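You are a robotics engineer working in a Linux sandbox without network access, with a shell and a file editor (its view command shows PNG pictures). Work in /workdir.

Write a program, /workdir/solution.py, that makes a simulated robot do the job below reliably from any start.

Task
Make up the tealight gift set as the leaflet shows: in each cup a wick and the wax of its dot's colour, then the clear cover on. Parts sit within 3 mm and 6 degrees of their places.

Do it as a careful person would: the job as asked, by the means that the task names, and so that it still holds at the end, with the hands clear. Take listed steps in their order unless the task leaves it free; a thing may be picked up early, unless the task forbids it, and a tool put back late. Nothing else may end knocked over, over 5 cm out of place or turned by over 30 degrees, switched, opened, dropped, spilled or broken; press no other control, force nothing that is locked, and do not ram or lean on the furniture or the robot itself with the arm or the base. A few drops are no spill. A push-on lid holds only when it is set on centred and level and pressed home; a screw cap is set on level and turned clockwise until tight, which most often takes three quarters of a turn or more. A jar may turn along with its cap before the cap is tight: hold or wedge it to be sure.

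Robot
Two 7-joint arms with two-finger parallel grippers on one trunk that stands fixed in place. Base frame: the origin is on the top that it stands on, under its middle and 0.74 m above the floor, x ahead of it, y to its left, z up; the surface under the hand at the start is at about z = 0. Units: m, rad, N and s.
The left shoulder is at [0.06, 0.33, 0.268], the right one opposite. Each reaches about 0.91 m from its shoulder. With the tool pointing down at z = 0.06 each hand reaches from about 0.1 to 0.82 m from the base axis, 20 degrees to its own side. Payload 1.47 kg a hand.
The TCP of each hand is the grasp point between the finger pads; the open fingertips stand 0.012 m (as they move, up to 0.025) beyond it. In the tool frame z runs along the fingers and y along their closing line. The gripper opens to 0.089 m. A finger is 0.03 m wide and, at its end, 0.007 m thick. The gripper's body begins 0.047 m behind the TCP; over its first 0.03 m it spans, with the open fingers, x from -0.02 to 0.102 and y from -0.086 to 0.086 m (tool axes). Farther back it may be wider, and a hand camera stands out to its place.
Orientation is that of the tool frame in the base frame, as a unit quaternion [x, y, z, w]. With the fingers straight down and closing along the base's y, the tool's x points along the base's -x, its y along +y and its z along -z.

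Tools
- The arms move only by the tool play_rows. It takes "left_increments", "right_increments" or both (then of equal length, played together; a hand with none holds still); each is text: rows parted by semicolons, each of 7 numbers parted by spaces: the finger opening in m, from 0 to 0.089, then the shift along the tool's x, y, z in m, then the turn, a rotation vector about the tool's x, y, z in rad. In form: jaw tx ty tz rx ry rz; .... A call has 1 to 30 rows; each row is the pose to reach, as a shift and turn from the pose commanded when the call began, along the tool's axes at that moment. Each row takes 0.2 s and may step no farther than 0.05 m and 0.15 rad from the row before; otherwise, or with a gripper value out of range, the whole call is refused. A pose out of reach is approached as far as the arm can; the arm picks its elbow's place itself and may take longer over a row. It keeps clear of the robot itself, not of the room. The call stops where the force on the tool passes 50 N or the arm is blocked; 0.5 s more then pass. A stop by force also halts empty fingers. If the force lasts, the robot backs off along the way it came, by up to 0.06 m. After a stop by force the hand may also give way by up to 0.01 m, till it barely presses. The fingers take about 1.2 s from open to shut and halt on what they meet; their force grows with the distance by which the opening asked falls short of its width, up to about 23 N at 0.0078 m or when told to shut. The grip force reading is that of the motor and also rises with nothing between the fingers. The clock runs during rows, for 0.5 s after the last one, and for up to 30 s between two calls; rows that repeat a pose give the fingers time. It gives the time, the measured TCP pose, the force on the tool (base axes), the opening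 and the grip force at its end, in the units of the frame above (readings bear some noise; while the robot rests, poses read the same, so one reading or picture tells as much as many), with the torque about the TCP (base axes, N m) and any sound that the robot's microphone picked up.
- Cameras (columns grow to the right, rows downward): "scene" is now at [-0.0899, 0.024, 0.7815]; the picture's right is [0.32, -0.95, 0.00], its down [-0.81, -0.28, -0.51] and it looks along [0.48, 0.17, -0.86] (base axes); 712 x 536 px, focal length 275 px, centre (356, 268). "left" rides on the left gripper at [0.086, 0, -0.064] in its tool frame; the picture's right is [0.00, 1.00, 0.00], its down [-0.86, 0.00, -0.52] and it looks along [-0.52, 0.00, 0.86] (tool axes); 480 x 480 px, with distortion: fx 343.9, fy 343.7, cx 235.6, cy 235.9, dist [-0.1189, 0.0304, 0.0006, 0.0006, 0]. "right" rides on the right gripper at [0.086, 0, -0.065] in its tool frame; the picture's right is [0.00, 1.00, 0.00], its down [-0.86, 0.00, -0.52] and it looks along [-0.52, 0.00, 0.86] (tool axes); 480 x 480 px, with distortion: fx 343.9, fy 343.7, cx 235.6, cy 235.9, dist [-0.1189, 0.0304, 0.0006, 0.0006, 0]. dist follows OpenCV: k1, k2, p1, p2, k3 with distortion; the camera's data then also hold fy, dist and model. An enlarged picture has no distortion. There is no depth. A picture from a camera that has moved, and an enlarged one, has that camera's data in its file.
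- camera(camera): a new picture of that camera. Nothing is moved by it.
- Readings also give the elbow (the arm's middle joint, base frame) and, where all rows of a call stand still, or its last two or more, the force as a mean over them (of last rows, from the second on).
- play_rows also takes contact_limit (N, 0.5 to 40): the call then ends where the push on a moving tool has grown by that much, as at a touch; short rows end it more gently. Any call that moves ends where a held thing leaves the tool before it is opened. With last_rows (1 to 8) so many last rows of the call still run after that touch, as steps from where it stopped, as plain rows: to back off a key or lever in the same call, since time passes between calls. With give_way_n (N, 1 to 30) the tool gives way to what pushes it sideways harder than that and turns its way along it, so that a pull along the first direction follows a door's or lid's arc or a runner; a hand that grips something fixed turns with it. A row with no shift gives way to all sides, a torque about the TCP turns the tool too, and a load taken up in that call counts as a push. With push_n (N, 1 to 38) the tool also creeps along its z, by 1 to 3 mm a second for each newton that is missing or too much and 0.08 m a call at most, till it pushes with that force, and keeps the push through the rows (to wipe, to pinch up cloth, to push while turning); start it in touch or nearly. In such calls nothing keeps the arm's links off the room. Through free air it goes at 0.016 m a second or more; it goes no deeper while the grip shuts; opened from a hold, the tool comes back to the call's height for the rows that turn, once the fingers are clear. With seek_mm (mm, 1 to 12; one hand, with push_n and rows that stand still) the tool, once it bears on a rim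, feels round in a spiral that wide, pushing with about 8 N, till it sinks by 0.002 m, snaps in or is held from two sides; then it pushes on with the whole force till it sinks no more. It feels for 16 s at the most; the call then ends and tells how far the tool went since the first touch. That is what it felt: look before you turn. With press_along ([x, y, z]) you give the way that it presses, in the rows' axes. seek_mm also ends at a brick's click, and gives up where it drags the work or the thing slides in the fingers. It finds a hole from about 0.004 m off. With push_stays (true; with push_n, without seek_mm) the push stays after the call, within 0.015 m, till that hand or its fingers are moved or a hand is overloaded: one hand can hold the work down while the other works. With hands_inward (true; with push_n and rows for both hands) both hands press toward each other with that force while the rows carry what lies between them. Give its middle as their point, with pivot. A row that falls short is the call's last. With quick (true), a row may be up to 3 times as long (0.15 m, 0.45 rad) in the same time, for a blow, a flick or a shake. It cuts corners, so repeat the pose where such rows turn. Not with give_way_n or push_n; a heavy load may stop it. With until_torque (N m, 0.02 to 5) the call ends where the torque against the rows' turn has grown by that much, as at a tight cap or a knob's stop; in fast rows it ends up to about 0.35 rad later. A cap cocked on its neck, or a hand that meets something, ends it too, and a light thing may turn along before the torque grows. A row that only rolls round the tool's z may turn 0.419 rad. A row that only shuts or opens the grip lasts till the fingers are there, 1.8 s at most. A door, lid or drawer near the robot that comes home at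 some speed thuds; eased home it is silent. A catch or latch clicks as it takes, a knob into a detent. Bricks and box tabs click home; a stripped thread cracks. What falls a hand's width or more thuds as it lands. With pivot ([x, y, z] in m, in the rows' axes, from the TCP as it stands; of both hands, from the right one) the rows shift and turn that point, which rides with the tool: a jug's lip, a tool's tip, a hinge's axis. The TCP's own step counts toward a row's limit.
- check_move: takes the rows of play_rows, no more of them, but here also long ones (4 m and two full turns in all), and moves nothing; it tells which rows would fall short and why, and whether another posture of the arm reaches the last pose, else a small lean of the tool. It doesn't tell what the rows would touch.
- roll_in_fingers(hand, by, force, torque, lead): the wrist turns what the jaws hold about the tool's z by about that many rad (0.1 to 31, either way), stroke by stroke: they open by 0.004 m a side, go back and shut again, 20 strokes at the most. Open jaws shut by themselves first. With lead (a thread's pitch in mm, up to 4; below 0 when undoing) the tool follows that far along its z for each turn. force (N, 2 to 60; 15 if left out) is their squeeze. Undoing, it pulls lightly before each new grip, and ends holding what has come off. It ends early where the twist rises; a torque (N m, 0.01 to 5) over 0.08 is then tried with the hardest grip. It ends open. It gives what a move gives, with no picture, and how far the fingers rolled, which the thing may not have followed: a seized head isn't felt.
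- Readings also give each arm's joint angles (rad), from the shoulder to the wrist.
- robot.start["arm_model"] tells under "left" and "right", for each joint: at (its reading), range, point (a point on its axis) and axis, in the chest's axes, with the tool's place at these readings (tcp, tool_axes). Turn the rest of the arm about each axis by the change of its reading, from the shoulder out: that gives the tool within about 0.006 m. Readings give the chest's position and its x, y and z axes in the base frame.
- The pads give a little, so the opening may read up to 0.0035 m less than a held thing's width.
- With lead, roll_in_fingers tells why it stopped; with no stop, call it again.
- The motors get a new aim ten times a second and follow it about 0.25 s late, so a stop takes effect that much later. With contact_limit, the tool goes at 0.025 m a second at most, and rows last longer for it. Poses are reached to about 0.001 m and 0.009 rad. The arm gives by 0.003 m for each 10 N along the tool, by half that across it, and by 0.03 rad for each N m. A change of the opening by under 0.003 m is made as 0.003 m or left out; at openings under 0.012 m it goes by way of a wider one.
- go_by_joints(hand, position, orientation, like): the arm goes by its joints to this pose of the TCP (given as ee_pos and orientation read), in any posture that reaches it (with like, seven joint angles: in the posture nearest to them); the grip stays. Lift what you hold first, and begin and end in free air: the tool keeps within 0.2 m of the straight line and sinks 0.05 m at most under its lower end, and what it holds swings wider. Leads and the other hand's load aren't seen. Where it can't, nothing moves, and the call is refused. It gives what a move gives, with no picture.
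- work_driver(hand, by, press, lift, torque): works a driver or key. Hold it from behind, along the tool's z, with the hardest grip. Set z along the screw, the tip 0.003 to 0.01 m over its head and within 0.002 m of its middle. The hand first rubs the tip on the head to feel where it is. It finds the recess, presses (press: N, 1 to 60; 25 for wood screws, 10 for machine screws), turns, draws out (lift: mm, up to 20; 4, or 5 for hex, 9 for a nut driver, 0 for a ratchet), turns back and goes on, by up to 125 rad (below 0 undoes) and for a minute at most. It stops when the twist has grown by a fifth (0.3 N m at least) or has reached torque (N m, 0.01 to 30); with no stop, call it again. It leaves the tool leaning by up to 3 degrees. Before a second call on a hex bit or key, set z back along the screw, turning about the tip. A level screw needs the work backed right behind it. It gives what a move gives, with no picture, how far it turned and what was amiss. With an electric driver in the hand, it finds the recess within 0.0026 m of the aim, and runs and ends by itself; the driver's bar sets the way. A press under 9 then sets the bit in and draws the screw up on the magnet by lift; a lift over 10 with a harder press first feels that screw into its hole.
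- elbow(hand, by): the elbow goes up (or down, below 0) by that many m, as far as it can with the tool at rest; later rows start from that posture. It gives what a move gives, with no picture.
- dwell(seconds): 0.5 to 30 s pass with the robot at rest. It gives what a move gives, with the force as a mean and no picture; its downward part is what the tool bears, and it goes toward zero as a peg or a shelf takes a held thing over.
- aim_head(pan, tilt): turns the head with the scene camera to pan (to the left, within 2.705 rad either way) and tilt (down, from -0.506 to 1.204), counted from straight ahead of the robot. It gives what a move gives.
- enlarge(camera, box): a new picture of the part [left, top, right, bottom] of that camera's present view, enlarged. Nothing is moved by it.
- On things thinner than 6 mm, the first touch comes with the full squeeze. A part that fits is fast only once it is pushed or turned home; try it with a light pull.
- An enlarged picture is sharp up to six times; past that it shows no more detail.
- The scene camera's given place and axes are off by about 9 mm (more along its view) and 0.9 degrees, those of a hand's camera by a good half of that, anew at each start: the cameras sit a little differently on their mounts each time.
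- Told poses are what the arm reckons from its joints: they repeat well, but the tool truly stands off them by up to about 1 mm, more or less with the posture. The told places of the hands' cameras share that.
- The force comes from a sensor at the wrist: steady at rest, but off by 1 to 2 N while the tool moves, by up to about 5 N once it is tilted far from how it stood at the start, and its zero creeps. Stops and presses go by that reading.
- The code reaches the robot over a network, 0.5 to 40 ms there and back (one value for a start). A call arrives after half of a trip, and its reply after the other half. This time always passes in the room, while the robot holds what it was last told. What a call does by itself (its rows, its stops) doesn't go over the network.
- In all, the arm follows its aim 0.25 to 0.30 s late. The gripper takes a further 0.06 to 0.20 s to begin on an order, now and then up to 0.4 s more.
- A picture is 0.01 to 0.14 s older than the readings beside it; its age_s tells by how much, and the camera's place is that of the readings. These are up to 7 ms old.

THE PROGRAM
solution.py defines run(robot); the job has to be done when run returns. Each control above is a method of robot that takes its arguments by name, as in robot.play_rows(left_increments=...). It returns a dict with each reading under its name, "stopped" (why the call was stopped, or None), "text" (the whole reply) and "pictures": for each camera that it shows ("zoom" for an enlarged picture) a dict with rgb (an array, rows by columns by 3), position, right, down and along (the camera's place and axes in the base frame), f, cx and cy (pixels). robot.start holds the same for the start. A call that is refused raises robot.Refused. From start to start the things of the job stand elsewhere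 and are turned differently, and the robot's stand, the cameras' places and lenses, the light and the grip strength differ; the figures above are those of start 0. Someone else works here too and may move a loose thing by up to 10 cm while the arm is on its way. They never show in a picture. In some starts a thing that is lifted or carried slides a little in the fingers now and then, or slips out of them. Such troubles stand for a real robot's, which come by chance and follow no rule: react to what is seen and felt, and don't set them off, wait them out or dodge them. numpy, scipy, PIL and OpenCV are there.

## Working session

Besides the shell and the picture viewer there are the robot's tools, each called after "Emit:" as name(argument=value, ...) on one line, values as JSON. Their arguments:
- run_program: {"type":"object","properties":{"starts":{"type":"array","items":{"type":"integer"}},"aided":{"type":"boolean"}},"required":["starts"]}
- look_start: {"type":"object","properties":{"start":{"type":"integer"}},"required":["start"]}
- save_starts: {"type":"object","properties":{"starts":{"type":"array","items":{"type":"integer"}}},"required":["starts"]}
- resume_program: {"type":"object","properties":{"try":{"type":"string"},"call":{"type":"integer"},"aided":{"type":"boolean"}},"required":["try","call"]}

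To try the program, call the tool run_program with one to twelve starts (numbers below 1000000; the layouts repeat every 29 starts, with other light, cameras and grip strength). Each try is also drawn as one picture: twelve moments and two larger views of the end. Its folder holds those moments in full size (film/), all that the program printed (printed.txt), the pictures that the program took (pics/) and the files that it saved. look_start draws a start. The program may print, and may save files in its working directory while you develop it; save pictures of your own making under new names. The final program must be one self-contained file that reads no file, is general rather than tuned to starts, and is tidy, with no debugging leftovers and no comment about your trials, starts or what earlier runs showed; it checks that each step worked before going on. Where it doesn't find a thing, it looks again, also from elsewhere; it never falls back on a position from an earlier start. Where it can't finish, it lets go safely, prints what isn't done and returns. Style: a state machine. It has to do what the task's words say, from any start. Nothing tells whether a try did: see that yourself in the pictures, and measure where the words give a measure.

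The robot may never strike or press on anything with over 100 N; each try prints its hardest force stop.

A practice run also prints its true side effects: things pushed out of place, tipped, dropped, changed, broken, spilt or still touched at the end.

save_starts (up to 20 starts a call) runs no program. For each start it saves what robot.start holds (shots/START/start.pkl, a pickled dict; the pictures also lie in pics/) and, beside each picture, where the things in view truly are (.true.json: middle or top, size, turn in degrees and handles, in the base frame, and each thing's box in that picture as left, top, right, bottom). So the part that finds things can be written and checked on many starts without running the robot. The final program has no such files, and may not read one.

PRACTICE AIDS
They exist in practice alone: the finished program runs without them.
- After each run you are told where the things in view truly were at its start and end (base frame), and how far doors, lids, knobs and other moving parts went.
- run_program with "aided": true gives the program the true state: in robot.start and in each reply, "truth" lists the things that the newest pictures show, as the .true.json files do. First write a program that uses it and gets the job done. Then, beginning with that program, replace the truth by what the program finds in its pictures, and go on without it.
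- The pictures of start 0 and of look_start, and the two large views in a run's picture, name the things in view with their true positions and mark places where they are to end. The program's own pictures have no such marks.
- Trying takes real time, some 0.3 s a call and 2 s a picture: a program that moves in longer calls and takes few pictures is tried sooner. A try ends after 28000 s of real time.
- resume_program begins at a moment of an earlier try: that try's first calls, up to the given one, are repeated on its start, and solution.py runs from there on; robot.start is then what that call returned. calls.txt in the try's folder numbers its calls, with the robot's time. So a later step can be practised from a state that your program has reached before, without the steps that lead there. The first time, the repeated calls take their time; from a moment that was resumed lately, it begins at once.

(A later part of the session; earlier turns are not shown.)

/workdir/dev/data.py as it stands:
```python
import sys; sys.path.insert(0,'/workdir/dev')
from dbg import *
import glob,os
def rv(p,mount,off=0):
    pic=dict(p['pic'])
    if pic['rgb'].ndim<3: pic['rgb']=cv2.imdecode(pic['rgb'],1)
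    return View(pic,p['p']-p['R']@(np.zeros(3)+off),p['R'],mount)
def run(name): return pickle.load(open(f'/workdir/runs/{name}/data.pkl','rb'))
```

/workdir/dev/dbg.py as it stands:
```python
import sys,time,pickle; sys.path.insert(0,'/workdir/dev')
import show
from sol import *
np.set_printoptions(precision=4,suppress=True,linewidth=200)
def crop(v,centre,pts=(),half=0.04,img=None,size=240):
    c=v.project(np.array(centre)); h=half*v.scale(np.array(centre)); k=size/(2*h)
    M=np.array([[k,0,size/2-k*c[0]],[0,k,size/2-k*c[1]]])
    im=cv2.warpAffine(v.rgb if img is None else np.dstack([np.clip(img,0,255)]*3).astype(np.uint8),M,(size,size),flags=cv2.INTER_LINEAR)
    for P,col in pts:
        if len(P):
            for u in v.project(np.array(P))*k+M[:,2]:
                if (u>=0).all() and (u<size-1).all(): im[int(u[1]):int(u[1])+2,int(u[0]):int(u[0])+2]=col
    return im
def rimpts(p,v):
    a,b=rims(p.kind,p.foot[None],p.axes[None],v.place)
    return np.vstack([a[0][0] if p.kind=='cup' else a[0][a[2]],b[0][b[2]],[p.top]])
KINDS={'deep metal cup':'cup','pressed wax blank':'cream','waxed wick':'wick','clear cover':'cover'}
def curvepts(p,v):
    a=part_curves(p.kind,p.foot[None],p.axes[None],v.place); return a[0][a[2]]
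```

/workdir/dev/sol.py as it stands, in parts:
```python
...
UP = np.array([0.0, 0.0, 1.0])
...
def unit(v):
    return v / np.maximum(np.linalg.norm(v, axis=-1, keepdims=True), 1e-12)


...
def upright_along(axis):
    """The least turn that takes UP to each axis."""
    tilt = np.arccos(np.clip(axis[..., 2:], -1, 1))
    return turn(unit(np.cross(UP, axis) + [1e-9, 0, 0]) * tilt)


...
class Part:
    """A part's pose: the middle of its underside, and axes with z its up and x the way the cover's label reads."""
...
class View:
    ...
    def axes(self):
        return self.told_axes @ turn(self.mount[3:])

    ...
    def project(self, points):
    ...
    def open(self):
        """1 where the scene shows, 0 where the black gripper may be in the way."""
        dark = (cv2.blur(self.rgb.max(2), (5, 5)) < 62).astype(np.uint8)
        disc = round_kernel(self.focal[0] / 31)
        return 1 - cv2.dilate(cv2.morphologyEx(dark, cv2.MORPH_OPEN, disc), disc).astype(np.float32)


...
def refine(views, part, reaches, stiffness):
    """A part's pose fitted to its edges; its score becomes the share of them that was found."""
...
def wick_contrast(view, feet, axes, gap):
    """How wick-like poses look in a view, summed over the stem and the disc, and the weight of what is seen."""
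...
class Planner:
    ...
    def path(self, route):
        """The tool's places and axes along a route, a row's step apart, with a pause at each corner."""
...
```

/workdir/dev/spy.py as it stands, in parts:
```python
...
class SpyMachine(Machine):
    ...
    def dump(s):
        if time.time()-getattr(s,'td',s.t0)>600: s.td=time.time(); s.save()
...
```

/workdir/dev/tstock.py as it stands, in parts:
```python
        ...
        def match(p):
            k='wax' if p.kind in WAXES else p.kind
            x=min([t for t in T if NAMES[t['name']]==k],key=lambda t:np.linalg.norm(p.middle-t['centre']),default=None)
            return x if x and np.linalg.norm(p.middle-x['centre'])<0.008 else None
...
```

View /workdir/dev/m.png

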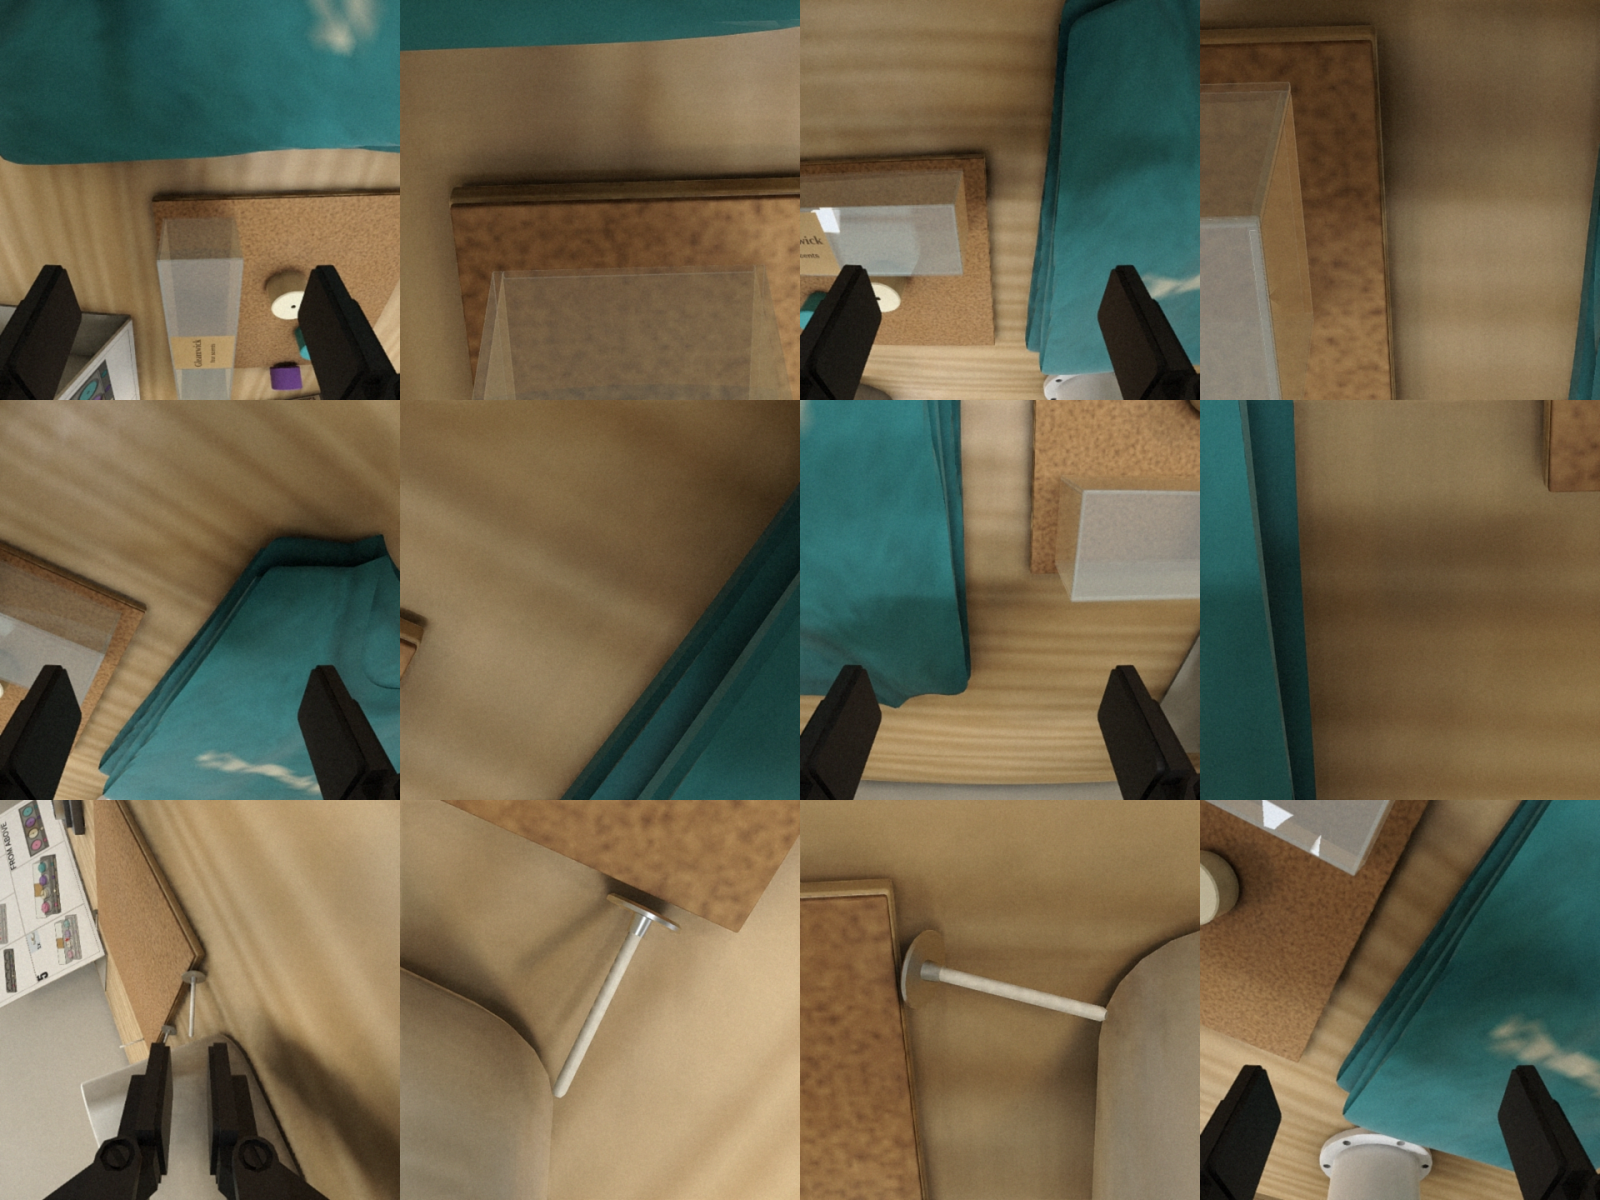

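```bash
cd /workdir/dev && cat > t28.py <<'E'
from data import *
import re, multiprocessing as mp
cv2.setNumThreads(1)
def load(name):
    try: D=run(name)
    except Exception: return []
    blocks={}; cur=None
    for l in open(f'/workdir/runs/{name}/log.txt'):
        m=re.match(r'\[(\w+)\] .* call (\d+) ',l)
        if m: cur=(m[1],int(m[2])); blocks[cur]=[]
        elif cur and re.match(r'\s+(close look|located) <wick',l): blocks[cur].append(l)
    out=[]
    for d in D['data']:
        ls=blocks.get((d['state'],d['call']),[]); P=d['pics']
        G=[P[i:i+4] for i in range(len(P)-3) if not P[i]['box'] and P[i+1]['box'] and not P[i+2]['box'] and P[i+3]['box']]
        k=0
        for l in ls:
            mid,up,sc=re.findall(r'<wick \[([^\]]*)\](?: up\[([^\]]*)\])? t\d+ s(-?[\d.]+)',l)[-1]
            mid=np.array(mid.split(),float)/1000; up=unit(np.array(up.split(),float)) if up else UP
            part=Part('wick',mid-up*0.019,upright_along(up),float(sc))
            def cen(g):
                return sum(np.linalg.norm(rv(p,D['mount']).project(mid)-240) for p in (g[1],g[3]))
            if not G: continue
            g=min(G,key=cen)
            T=[t for p in g for t in p['truth'] if 'wick' in t['name']]
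            e=min([np.linalg.norm(mid-t['centre']) for t in T],default=1)
            if any(p['truth'] for p in g): out.append((name,d['call'],[g[1],g[3]],D['mount'],part,e))
    return out
names=sorted(os.path.basename(n) for n in glob.glob('/workdir/runs/0[12]*') if os.path.basename(n)[:3] in('016','018','020','024','025'))
with mp.Pool(2) as p: S=[o for r in p.map(load,names) for o in r]
pickle.dump(S,open('wl.pkl','wb')); print(len(S),sum(s[5]<0.006 for s in S))
E
python3 t28.py; cat > t29.py <<'E'
from data import *
S=pickle.load(open('wl.pkl','rb'))
rows=[]
for name,call,g,m,part,e in S:
    V=[rv(p,m) for p in g]
    q=refine(V,part,(0.0005,0.0003),np.array([30,30,100,2,2,2]))
    c=[wick_contrast(v,q.foot[None],q.axes[None],0.0007) for v in V]
    w=[float(a[0]/(b[0]+0.5)) for a,b in c]
    tot=float(sum(a[0] for a,b in c)/(max(sum(b[0] for a,b in c),18)+1))
    rows.append((name,call,e,part.score,q.score,tot,min(w),np.degrees(part.tilt)))
pickle.dump(rows,open('wl2.pkl','wb'))
T=np.array([r[3:] for r in rows if r[2]<0.006]); F=np.array([r[3:] for r in rows if r[2]>0.015])
print(len(T),np.percentile(T,[0,1,5,50],axis=0).round(2)); print(len(F),np.percentile(F,[50,90,100],axis=0).round(2))
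print('worst true'); [print(r[0],r[1],np.round(r[2:],3)) for r in sorted([r for r in rows if r[2]<0.015],key=lambda r:r[3]+r[5])[:10]]
print('best false'); [print(r[0],r[1],np.round(r[2:],3)) for r in sorted([r for r in rows if r[2]>0.015],key=lambda r:-r[3]-r[5])[:10]]
E
python3 t29.py
```

```text
441 409
409 [[0.59 0.68 0.26 0.16 0.  ]
 [0.67 0.73 0.57 0.4  0.  ]
 [0.73 0.8  0.65 0.58 0.  ]
 [0.84 0.96 0.8  0.75 0.  ]]
32 [[  0.46   0.82   0.27   0.17  89.14]
 [  0.59   0.91   0.45   0.43 101.41]
 [  0.66   0.92   0.5    0.51 106.31]]
worst true
016_start194 727 [  0.001   0.77    0.824   0.26    0.163 102.7  ]
024_start270 212 [0.001 0.59  0.73  0.565 0.555 0.   ]
016_start182 474 [ 0.004  0.69   0.733  0.508  0.226 37.524]
024_start271 354 [0.001 0.63  0.765 0.588 0.572 0.   ]
016_start192 856 [  0.001   0.68    0.742   0.562   0.454 100.408]
016_start192 590 [  0.002   0.66    0.684   0.586   0.474 102.647]
016_start192 1477 [ 0.001  0.69   0.734  0.613  0.393 99.177]
018_start212 476 [0.    0.7   0.888 0.614 0.581 0.   ]
024_start271 61 [0.001 0.77  0.764 0.57  0.534 0.   ]
016_start192 1642 [ 0.001  0.73   0.708  0.61   0.399 99.248]
best false
016_start192 671 [ 1.     0.62   0.924  0.483  0.509 66.902]
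025_start274 917 [ 0.215  0.6    0.782  0.439  0.459 95.715]
016_start192 416 [ 1.     0.49   0.768  0.498  0.378 98.609]
016_start192 472 [  0.026   0.47    0.606   0.476   0.408 106.307]
024_start262 56 [ 1.     0.55   0.871  0.382  0.357 60.611]
025_start274 713 [  1.      0.56    0.759   0.369   0.42  100.406]
025_start274 917 [0.177 0.45  0.81  0.447 0.452 0.   ]
025_start277 65 [ 0.323  0.47   0.396  0.427  0.426 90.   ]
025_start274 705 [  1.      0.66    0.767   0.232  -0.72  102.073]
025_start274 417 [ 1.     0.59   0.867  0.298  0.058 84.233]
```

```bash
cd /workdir && wc -l src/*.py && cp -r src dev/src_bak8 && cat src/m_machine.py
```

```text
   165 src/a_head.py
   205 src/b_view.py
   115 src/c_holder.py
   193 src/d_parts.py
   143 src/e_edges.py
    79 src/f_wicks.py
   255 src/g_room.py
   160 src/k_arm.py
   357 src/l_plan.py
   542 src/m_machine.py
  2214 total


# ---------------------------------------------------------------- the state machine

LAYERS = ("cup", "wick", "wax")
SEAT_LEVEL = {"cup": POCKET_FLOOR, "wick": POCKET_FLOOR + CUP_FLOOR, "wax": POCKET_FLOOR + CUP_FLOOR, "cover": POCKET_FLOOR}
# For each layer: how high over its seat a part first meets something, the push in N, and how far short it may stop.
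INSERTION = {"cup": (0.008, 7, 0.002), "wick": (0.003, 2, 0.004), "wax": (0.038, 3, 0.008), "cover": (0.008, 9, 0.002)}
SURE = {**dict.fromkeys(SIZES, 0.6), "wick": 0.55}
PLAIN_WICK = 0.7
MOST_SETBACKS, MOST_RELAYS = 8, 6
TWISTED = 1.75


class Setback(Exception):
    """Something didn't work out; once the hand is clear the machine goes on with the state `then`, or a new survey."""

    def __init__(self, trouble, then=None):
        super().__init__(trouble)
        self.then = then


def require(condition, trouble, then=None):
    if not condition:
        raise Setback(trouble, then)


def settled(part):
    """A measured part, set exactly upright or exactly on the table or a board where it nearly is."""
    if part.kind != "cover" and part.tilt < (0.25 if part.kind == "wick" else 0.2):
        part = replace(part, foot=part.middle - UP * SIZES[part.kind][1] / 2, axes=np.eye(3))
    gap = BOARD_TOP * (part.lowest > BOARD_TOP / 2) - part.lowest
    return part.shifted(UP * gap) if abs(gap) < 0.003 else part


def squeezed(part):
    """A part in the tool frame, as the closing pads leave it: centred between them and square to them."""
    height = SIZES[part.kind][1]
    if part.kind == "cover":
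        face = part.axes[:, np.abs(part.axes[1]).argmax()]
        axes = turn(np.cross(face * np.sign(face[1]), [0, 1, 0])) @ part.axes
        return replace(part, foot=part.middle * [1, 0, 1] - axes[:, 2] * height / 2, axes=axes)
    if endwise(part):
        return replace(part, foot=part.foot * [1, 0, 1], axes=rot("z", np.pi * (part.up[1] < 0)) @ ACROSS)
    axes = rot("y", np.arctan2(part.up[0], part.up[2])) @ rot("z", np.pi * (part.axes[1, 1] < 0))
    return replace(part, foot=part.top * [1, 0, 1] - axes[:, 2] * height, axes=axes)


def lowered(views, level):
    """Views in which what rests on a level appears to rest on the table."""
    return [view.within(UP * level, np.eye(3)) for view in views]


def on_holder(part):
    return part.lowest > BOARD_TOP + 0.003


def measure(views, guess):
    """A loose part near a guess, as the views show it."""
    level = (guess.lowest - BOARD_TOP / 2) * on_holder(guess)
    views, guess = lowered(views, level), guess.shifted(-UP * level)
    if guess.kind == "cover":
        part = fit_cover(views, guess)
    elif guess.kind == "wick":
        part = fit_wick(views, guess)
    else:
        part = fit_round(views, guess.kind, guess.middle[:2])
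        part.score *= looks_like(views, part)
    return settled(part.shifted(UP * level))


def measure_seated(views, seat):
    """The part that sits on a seat, as the views show it; None if there is none or it sits badly."""
    hidden = SEAT_LEVEL["cup"] + SIZES["cup"][1] if seat.kind in WAXES else PLATFORM_TOP + 0.002
    twist, most_tilt, least_score = (0.02, 0.05, 0.34) if seat.kind == "cover" else (0.08, 0.1, 0.5)
    part = refit([view.above(hidden) for view in views], seat, 0.002, twist)
    in_place = np.linalg.norm(part.middle - seat.middle) < 0.003 and part.tilt < most_tilt
    bare_cup = seat.kind == "cream" and blotchiness(views, seat) > 0.07
    return part if in_place and part.score > least_score and has_colour(views, part) and not bare_cup else None


def candidates(views, kind, area, taken, level=0.0):
    """What may be loose parts of a kind within an area and on or just over a level, likeliest first."""
    low = lowered(views, level)
    if kind == "cover":
        guesses = [Part(kind, *frame_of(pose)) for pose in cover_guesses(low, area, taken)]
    elif kind == "wick":
        guesses = wick_guesses(low, area, 14 if len(views) > 2 else 4, taken)
    else:
        guesses = [Part(kind, np.r_[spot, 0]) for spot in round_spots(low, kind, area, 3 if kind in WAXES[:3] else 10)]
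    return sorted((measure(views, guess.shifted(UP * level)) for guess in guesses), key=lambda part: -part.score)


class Machine:
    """Each state is a method that does one thing, checks it and returns the next state."""

    def __init__(self, robot):
        self.robot, self.arm, self.scene = robot, Arm(robot, "left"), Scene()
        self.planner = Planner(self.arm, self.scene)
        self.mount, self.sweep, self.sweeps, self.looked_at = np.zeros(6), [], 0, deque(maxlen=10)
        self.colours, self.steps, self.step, self.begun = None, [], None, set()
        self.part = self.held = self.goal = None
        self.setbacks, self.relays = Counter(), Counter()

    def run(self):
        state = self.make_room
        while state and self.setbacks[self.step] <= MOST_SETBACKS + 2:
            try:
                state = state()
            except (Setback, self.robot.Refused, ValueError, IndexError) as trouble:
                print(f"{self.describe(self.step)}: {trouble}")
                self.setbacks[self.step] += 1
                then = getattr(trouble, "then", None) or (self.survey if self.sweeps else self.make_room)
                state = partial(self.recover, then if self.setbacks[self.step] <= MOST_SETBACKS else self.finish)
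        undone = [self.describe(step) for step in self.steps if step not in self.scene.seated]
        print("The gift set is made up." if self.steps and not undone else f"Not done: {', '.join(undone) or 'everything'}.")

    # ---- helpers

    def describe(self, step):
        if step is None:
            return "looking round"
        return "the cover" if step[0] == "cover" else f"the {step[0]} at the {self.colours[step[1]]} dot"

    def kind(self, step):
        return self.colours[step[1]] if step[0] == "wax" else step[0]

    def seat(self, step):
        """Where a step's part belongs."""
        along = 0 if step[0] == "cover" else POCKET_X[step[1]]
        return Part(self.kind(step), np.array([along, 0, SEAT_LEVEL[step[0]]])).out_of(*frame_of(self.scene.holder))

    def load(self):
        """The held part in the base frame."""
        return self.held.out_of(self.arm.place, self.arm.axes)

    def spheres(self, opening=None):
        """The hand as it is, or at another opening while it is empty, and its load."""
        if self.held:
            return np.vstack([hand_spheres(self.arm.width), part_spheres(self.held)])
        return hand_spheres(opening or self.arm.width)

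    def snap(self, box=None):
        """A view of the hand camera, or an enlarged one of a box of its picture."""
        if box:
            picture = self.robot.enlarge(camera="left", box=box)["pictures"]["zoom"]
        else:
            self.arm.read(self.robot.dwell(seconds=0.5))
            picture = self.robot.camera(camera="left")["pictures"]["left"]
        view = View(picture, self.arm.place, self.arm.axes, self.mount)
        return view.without(hull_points(self.load())) if self.held else view

    def snap_between_fingers(self, box):
        return self.snap(box).within(self.arm.place, self.arm.axes).whole()

    def moved(self, ran):
        require(ran, "the move was cut short")

    def rise(self):
        """Lifts the hand high over the middle of the table."""
        arm = self.arm
        self.moved(arm.shift(UP * max(0.2 - arm.place[2], 0)))
        self.moved(arm.glide(np.array([np.clip(arm.place[0], 0.3, 0.36), min(arm.place[1], 0.65), 0.33])))
        arm.raise_elbow()

    def travel(self, goal):
        """Takes the hand to a pose on a clear way, after easing the arm where it has wound itself up."""
        require(goal.joints is not None, "no pose of the hand is clear and in reach")
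        self.goal = goal
        self.arm.raise_elbow()
        if abs(self.arm.joints[2]) > TWISTED:
            self.note("twisted", self.arm.joints)
            self.rise()
            self.moved(self.arm.swing(self.arm.easy_joints()))
        route = self.planner.route(goal, self.spheres())
        if route is None:
            self.note("no route", self.arm.place, goal.place)
            self.rise()
            route = self.planner.route(goal, self.spheres())
        require(route is not None, "there is no clear way")
        self.moved(self.arm.follow(*self.planner.path(route)))
        self.arm.raise_elbow()
        require(not self.held or self.has_hold(), "the part slipped out")

    def view_from(self, pose):
        self.travel(pose)
        if not self.held and self.arm.jaw < WIDE_OPEN:
            self.arm.grip(WIDE_OPEN)
        return self.snap()

    def look(self, point, distance=0.2, details=(), yaws=None):
        """Two views of a point from different sides, and for each of the details two enlarged ones."""
        views, enlarged = [], [[] for _ in details]
        for _ in range(2):
            views.append(self.view_from(self.planner.viewpoint(point, self.spheres(WIDE_OPEN), views, distance, yaws)))
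            for detail, pair in zip(details, enlarged):
                pair.append(self.snap(views[-1].box_round(detail, 0.036)))
        return views, enlarged

    def closely(self, guess):
        """A loose part near a guess as two views from close by show it, and those views."""
        if guess.kind == "cover":
            broadside = flat_pose(guess)[2] + grid([-np.pi / 2, np.pi / 2], [0, -0.35, 0.35, -0.7, 0.7]).sum(1)
            views, enlarged = self.look(guess.middle, 0.25, yaws=broadside)
        else:
            views, enlarged = self.look(guess.middle, details=[guess.middle] * (guess.kind == "wick"))
        found = measure(views, guess)
        if guess.kind == "wick":
            found = refit(enlarged[0], measure(enlarged[0], found), 0.002, 0.08)
        elif guess.kind != "cover":
            found = replace(refit(views, found, 0.003, 0.2), score=found.score)
        return settled(found), views

    def has_hold(self):
        return abs(self.arm.width - pinch_width(self.held)) < (0.0017 if self.held.kind == "wick" else 0.002)

    def let_go(self):
        """Opens the fingers a little and draws them away, upward in their own plane."""
        self.arm.grip(release_opening(self.held.kind))
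        self.held, closing = None, self.arm.axes[:, 1]
        self.moved(self.arm.shift(0.05 * unit(UP - closing * closing[2])))

    def is_new(self, part):
        """Whether a find is neither a known part nor a picture on something tall."""
        clear = min(solid(np.r_[part.middle[:2], 0.055]) for solid in self.scene.obstacles) > -0.01
        rivals = self.scene.loose + [other for other in self.scene.parts() if other.kind == part.kind]
        core = np.linspace(part.foot, part.top, 20)
        return clear and all(distance_to(other, part.middle) > 0.006 and distance_to(other, core).min() > 0 for other in rivals)

    def adopt(self, finds):
        """Adds the best of some finds to the loose parts, as far as they are sure, new and wanted."""
        for part in sorted(finds, key=lambda part: -part.score):
            if part.score > SURE[part.kind] and self.missing(part.kind) > 0 and self.is_new(part):
                self.scene.loose.append(part)

    def confirm(self, guesses, looks):
        """Looks closely at the likeliest guesses at missing parts, and round them for wicks; adopts what proves true."""
        while guesses and looks:
            guesses.sort(key=lambda part: part.score)
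            guess = guesses.pop()
            fresh = self.is_new(guess) and all(np.linalg.norm(guess.middle - seen) > 0.012 for seen in self.looked_at)
            if fresh and guess.score > FAINT and self.missing(guess.kind) > 0:
                (found, views), looks = self.closely(guess), looks - 1
                self.note("close look", guess, found)
                self.looked_at.append(guess.middle)
                self.adopt([found])
                guesses += self.wicks_in(views, guess.middle[:2] + [[-0.09], [0.09]])

    def wicks_in(self, views, area):
        if self.missing("wick") <= 0:
            return []
        return candidates([view.past(self.scene.obstacles) for view in views], "wick", area, self.taken)

    def taken(self, points):
        return np.min([solid(points) - 0.003 for solid in self.scene.known()] + [solid(points) for solid in self.scene.obstacles], 0) < 0.001

    def missing(self, kind):
        wanted = sum(self.kind(step) == kind for step in self.steps if step not in self.scene.seated)
        return wanted - sum(part.kind == kind for part in self.scene.loose + [self.held] if part)

    def map_obstacles(self):
        wood, known = wood_tones(self.sweep), self.scene.known()
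        self.scene.boards = find_boards(self.sweep, wood)
        self.scene.obstacles = find_obstacles(self.sweep, wood, lambda points: np.min([solid(points) for solid in known], 0))

    def examine(self, pocket):
        """Looks at a pocket, or for None at the cover's seat, and records what sits there."""
        steps = [step for step in self.steps if step[1] == pocket and step[0] in self.begun]
        middle = self.seat(steps[-1]).middle
        views, enlarged = self.look(middle, 0.24) if pocket is None else self.look(middle, details=[middle])
        holder, share = track_holder(views, self.scene.holder, [i for i in self.scene.empty_pockets() if i != pocket], pocket is None)
        if share > 0.3:
            self.scene.holder = holder
        hidden = False
        for step in reversed(steps):
            part = self.seat(step) if hidden else measure_seated(enlarged[0] if enlarged else views, self.seat(step))
            self.note("examined", step, share, part, part and (part.middle - self.seat(step).middle) * 1000)
            self.scene.seated.pop(step, None)
            if part:
                self.scene.seated[step] = part.into(*frame_of(self.scene.holder))
                hidden |= part.kind in WAXES

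    # ---- states

    def make_room(self):
        """Parks the right arm high up and lifts the left hand over the table."""
        right = Arm(self.robot, "right")
        right.read(self.robot.elbow(hand="right", by=0.3))
        right.shift([-0.03, 0, 0.1])
        self.moved(right.swing(np.array([0.1, -0.6, 0, 1.6, 0, 0.9, np.clip(right.joints[6], -2.5, 2.5)])))
        self.rise()
        return self.survey

    def survey(self):
        """Sweeps the camera over the table, each time along another path, and finds the holder."""
        axes = pointing(np.pi / 2 + np.pi * (self.sweeps // 2 % 2), 0.45)
        stations = [(0.38 - 0.11 * ((i + self.sweeps) % 2), y, 0.29) for i, y in enumerate(np.linspace(-0.2, 0.7, 10))]
        self.sweep, self.sweeps = [], self.sweeps + 1
        for station in stations[::1 if self.arm.place[1] < 0.25 else -1]:
            places = (station - axes @ CAMERA_PLACE)[None]
            pose = self.planner.easiest(places, axes[None], self.scene.crowding(self.spheres(WIDE_OPEN), places, axes[None], 0.01))
            if pose.joints is not None:
                self.sweep.append(self.view_from(pose))
        pose = find_holder(self.sweep)
        if self.colours is None:
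            require(pose is not None, "the holder is not in sight")
            self.scene.holder = pose
            return self.calibrate
        guesses = [*(self.scene.holder + grid(*[[-0.007, 0, 0.007]] * 2, [0], [0])), *([] if pose is None else [np.r_[pose, 0]])]
        fits = [track_holder(facing_views(self.sweep, guess[:2]), guess, self.scene.empty_pockets(), "cover" in self.begun, 0.004)
                for guess in guesses]
        holder, share = max(fits, key=lambda fit: fit[1])
        self.note("holder", holder, share)
        require(share > 0.25, "the holder is not in sight")
        self.scene.holder = holder
        return self.inspect if self.begun and not (self.held and self.held.kind == "cover") else self.take_stock

    def calibrate(self):
        """Looks at the empty holder from all round, and at the fingers, to fit the camera's mount; reads the dots."""
        views = [view for view in self.sweep if holder_guesses(view)]
        self.map_obstacles()
        middle = placed(self.scene.holder, UP * 0.02)
        for yaw, lean in ((1.2, 0.5), (1.2, 0.0), (2.9, 0.1), (4.5, 0.0), (4.5, 0.5)):
            pose = self.planner.viewpoint(middle, self.spheres(WIDE_OPEN), (), 0.19, yaw + np.array([0, -0.4, 0.4]), lean + np.array([0, 0.3, -0.3]))
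            if pose.joints is not None:
                views.append(self.view_from(pose))
        self.arm.grip(0.04)
        fingers = self.snap_between_fingers(views[-1].box_round(self.arm.place + 0.012 * self.arm.axes[:, 2], 0.042))
        mount = self.mount.copy()
        holder, share = calibrate(views, fingers, self.arm.width, self.mount, self.scene.holder)
        colours = [colour_at(views, dot) for dot in placed(holder, DOTS)]
        self.note("calibrated", holder, self.mount, share, colours)
        if share < 0.55 or set(colours) != set(WAXES):
            self.mount[:] = mount
            raise Setback("the holder and its dots don't read clearly")
        self.scene.holder, self.colours = np.r_[holder, 0], colours
        pockets = np.argsort(columns(placed(holder, POCKETS))).tolist()
        self.steps = [*product(LAYERS, pockets), ("cover", None)]
        return self.take_stock

    def inspect(self):
        """Looks again at what has been assembled."""
        for pocket in [None] if "cover" in self.begun else range(4):
            self.examine(pocket)
        return self.take_stock

    def take_stock(self):
        """Finds the loose parts in the sweep; what it shows only faintly gets a closer look."""
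        self.scene.loose, guesses = [part for part in self.scene.loose if part.kind == "wick"], []
        for kind in ("cover", *WAXES, "cup"):
            if self.missing(kind) > 0:
                guesses += [part for part in candidates(self.sweep, kind, WORK_AREA, self.taken)
                            if self.scene.to_holder(part.middle * [1, 1, 0]) > 0]
                self.adopt(part for part in guesses if part.kind == kind)
        self.map_obstacles()
        if self.held:
            return self.choose
        guesses += self.wicks_in(self.sweep, WORK_AREA)
        self.adopt(part for part in guesses if part.score > PLAIN_WICK)
        self.confirm(guesses, 7)
        return self.search_holder if any(self.missing(kind) > 0 for kind in SIZES) else self.choose

    def search_holder(self):
        """Looks on and beside the holder for the parts that are still missing."""
        holder = self.scene.holder
        views = [view for x in (-0.05, 0.05) for view in self.look(placed(holder, [x, 0, 0.03]), 0.22)[0]]
        guesses = [part for kind in SIZES if self.missing(kind) > 0 for level in (0, 0.016, 0.028, 0.04)
                   for part in candidates(views, kind, holder[:2] + [[-0.14], [0.14]], lambda points: columns(points) < 0, level)]
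        self.note("on holder", sorted(guesses, key=lambda part: -part.score)[:4])
        self.confirm([part for part in guesses if part.score > 0.5], 3)
        return self.choose

    def choose(self):
        """Takes up the first step that isn't done, and a part for it; what has strayed onto the holder comes first."""
        self.step = next((step for step in self.steps if step not in self.scene.seated), None)
        if self.step is None:
            return self.finish
        if self.held:
            return self.carry
        parts = [part for part in self.scene.loose if on_holder(part)]
        parts = parts or sorted((part for part in self.scene.loose if part.kind == self.kind(self.step)), key=lambda part: part.tilt)
        require(parts, "no such part is in sight")
        self.part = parts[self.setbacks[self.step] // 2 % len(parts)]
        return self.locate

    def locate(self):
        """Measures the chosen part from close by."""
        found = self.closely(self.part)[0]
        self.scene.loose.remove(self.part)
        self.note("located", found)
        require(found.score > SURE[found.kind], "the part is not where it was")
        self.scene.loose.append(found)
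        self.part = found
        return self.grasp

    def grasp(self):
        """Takes the part and lifts it."""
        arm, part = self.arm, self.part
        pose = self.planner.picking(part, self.seat(self.step))
        require(pose.joints is not None, "there is no room to take the part", self.drag if part.kind == "cover" else None)
        self.note("pick", pose.place, pose.axes[:, 2], pose.cost, part.into(pose.place, pose.axes))
        arm.grip(approach_opening(part.kind))
        self.travel(self.planner.beside(pose, -APPROACH * pose.axes[:, 2]))
        self.goal = pose
        shift, likeness = level_shift(self.snap(), part, 0.004)
        self.note("shift", shift, likeness)
        self.scene.loose.remove(part)
        require(likeness > (0.3 if part.kind == "cover" else 0.42), "the part has been moved")
        self.moved(arm.glide(pose.place + shift - 0.035 * pose.axes[:, 2], pose.axes))
        arm.glide(pose.place + shift, pose.axes, contact_limit=3)
        require(np.linalg.norm(arm.place - pose.place - shift) < 0.003, "the fingers met something")
        if part.kind == "wick" and part.tilt > 1.45 and not endwise(part.into(arm.place, arm.axes)):
            arm.shift(UP * -0.003, step=0.001, contact_limit=2.5)
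            self.note("sunk", arm.place - pose.place - shift)
        self.held = squeezed(part.shifted(shift).into(arm.place, arm.axes))
        arm.grip(max(pinch_width(self.held) - 0.005, 0))
        require(self.has_hold(), "the fingers missed the part")
        self.begun.add(self.step[0])
        self.moved(arm.shift(UP * 0.02))
        self.moved(arm.shift(-0.04 * arm.axes[:, 2]))
        require(self.has_hold(), "the part slipped out")
        return self.carry

    def drag(self):
        """Draws the cover clear of what it lies against: the shut fingers press on it, or dip into it if it lies on its label."""
        arm, part = self.arm, self.part
        hollow = part.tilt > 2.4
        pose, way = self.planner.dragging(part, 0.02 * hollow)
        self.note("drag", pose.place, pose.axes, pose.cost, way)
        require(pose.joints is not None, "there is no room to draw the cover clear")
        arm.grip(0)
        self.travel(self.planner.beside(pose, UP * APPROACH))
        self.goal = pose
        self.moved(arm.glide(pose.place + UP * 0.03, pose.axes))
        arm.glide(pose.place - UP * 0.005, pose.axes, contact_limit=3)
        self.note("pressed", arm.place - pose.place)
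        require(arm.place[2] < pose.place[2] + 0.008, "the fingers met something")
        arm.shift(way, step=0.004, **({"contact_limit": 6} if hollow else arm.pressing(4)))
        self.note("dragged", arm.place - pose.place)
        self.moved(arm.shift(UP * 0.06))
        return self.survey

    def carry(self):
        """Brings the held part over its seat, and measures both in the same place."""
        seat = self.seat(self.step)
        pose = self.planner.seating(seat, self.held)
        if pose.joints is None:
            return self.set_down
        view = self.view_from(self.planner.hovering(pose, seat, self.held, self.spheres()))
        holder, share = track_holder([view], self.scene.holder, self.scene.empty_pockets())
        self.note("holder", holder, share)
        require(share > 0.4, "the holder has been moved")
        self.scene.holder = holder
        box = view.box_round(self.load().middle, 0.05 if seat.kind == "cover" else 0.036)
        held = fit_held(self.snap_between_fingers(box), self.held)
        self.note("held", self.held, held)
        require(self.has_hold(), "the part slipped out")
        require(held.score > 0.5, "the part doesn't show clearly between the fingers", self.set_down)
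        self.held = held
        return self.insert

    def insert(self):
        """Lowers the held part onto its seat and lets go."""
        arm, seat, (entry, push, short) = self.arm, self.seat(self.step), INSERTION[self.step[0]]
        axes = upright_along(self.load().up).T @ arm.axes
        if seat.kind == "cover":
            axes = rot("z", wrap(2 * (self.scene.holder[2] - flat_pose(self.load())[2])) / 2) @ axes
        aim = place = seat.foot - axes @ self.held.foot
        fingers = hand_spheres(arm.width)
        short += max(PLATFORM_TOP - (place[2] + fingers[:, :3] @ axes[2] - fingers[:, 3]).min(), 0)
        if seat.kind in WAXES:
            tip = placed(self.scene.holder, self.scene.seated["wick", self.step[1]].top)
            aim = place + (tip - seat.foot) * [1, 1, 0]
        self.moved(arm.glide(aim + UP * (HOVER_LEVEL - seat.foot[2]), axes))
        for _ in range(2):
            self.moved(arm.glide(aim + UP * (entry + 0.005), axes, contact_limit=3))
        threaded = seat.kind not in WAXES or (arm.glide(aim + UP * (entry - 0.008), axes, step=0.003, contact_limit=push)
                                              and arm.glide(place + UP * (entry - 0.017), axes, step=0.003, contact_limit=push))
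        if threaded:
            arm.glide(place - UP * 0.002, axes, step=0.003, contact_limit=push)
        self.note("inserted", arm.place - place, aim - place)
        for easing in ({"give_way_n": 2}, {"seek_mm": 4}) if seat.kind in ("cup", "cover") else ():
            if arm.place[2] - place[2] > short:
                arm.play(np.zeros((6, 6)), **arm.pressing(8), **easing)
                self.note("sought", easing, arm.place - place)
        require(self.has_hold(), "the part slipped out")
        require(arm.place[2] - place[2] < short, "the part doesn't go in", (self.carry, self.set_down)[self.setbacks[self.step] % 2])
        self.let_go()
        return self.verify

    def verify(self):
        """Checks that the part sits on its seat."""
        self.examine(self.step[1])
        require(self.step in self.scene.seated, "the part doesn't sit right")
        self.planner.shunned.clear()
        return self.choose

    def set_down(self):
        """Leaves the held part on a free spot, from where it can be taken anew."""
        pose = self.planner.setting_down(self.planner.rests(self.load()), self.held)
        require(pose.joints is not None, "there is no room to set the part down")
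        self.note("set down", pose.place, pose.axes[:, 2], pose.cost, self.held.out_of(pose.place, pose.axes))
        self.travel(self.planner.beside(pose, UP * 0.05))
        self.moved(self.arm.glide(pose.place + UP * 0.012, pose.axes))
        self.arm.glide(pose.place - UP * 0.008, pose.axes, step=0.002, contact_limit=2)
        self.note("touched", self.arm.place - pose.place)
        part = self.held.out_of(pose.place, pose.axes)
        self.let_go()
        if part.kind != "cover" and part.tilt < 0.8:
            part = Part(part.kind, np.r_[part.foot[:2], part.lowest])
        self.scene.loose.append(part)
        self.part = part
        self.relays[self.step] += 1
        require(self.relays[self.step] <= MOST_RELAYS, "the part can't be taken so that it goes on its seat", self.finish)
        return self.locate if self.step and part.kind == self.kind(self.step) else self.choose

    def recover(self, then):
        """Gets the hand clear after a setback."""
        if self.goal:
            self.planner.shunned.append(self.goal)
        if self.held and not self.has_hold():
            self.held, then = None, then if then == self.finish else self.survey
        if not self.held:
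            self.arm.grip(min(max(self.arm.jaw, self.arm.width + 0.008), WIDE_OPEN))
        if self.arm.place[2] < 0.1:
            self.arm.shift(UP * 0.03)
            self.arm.shift(UP * 0.01 - 0.03 * self.arm.axes[:, 2])
        return then

    def finish(self):
        """Sets down what is still held and takes the hand away."""
        if self.held:
            self.set_down()
        places, axes = np.array([[0.3, 0.3, 0.32]]), pointing(np.pi)[None]
        self.travel(self.planner.easiest(places, axes, np.zeros(1)))

    def note(self, *args):
        pass


def run(robot):
    Machine(robot).run()
```

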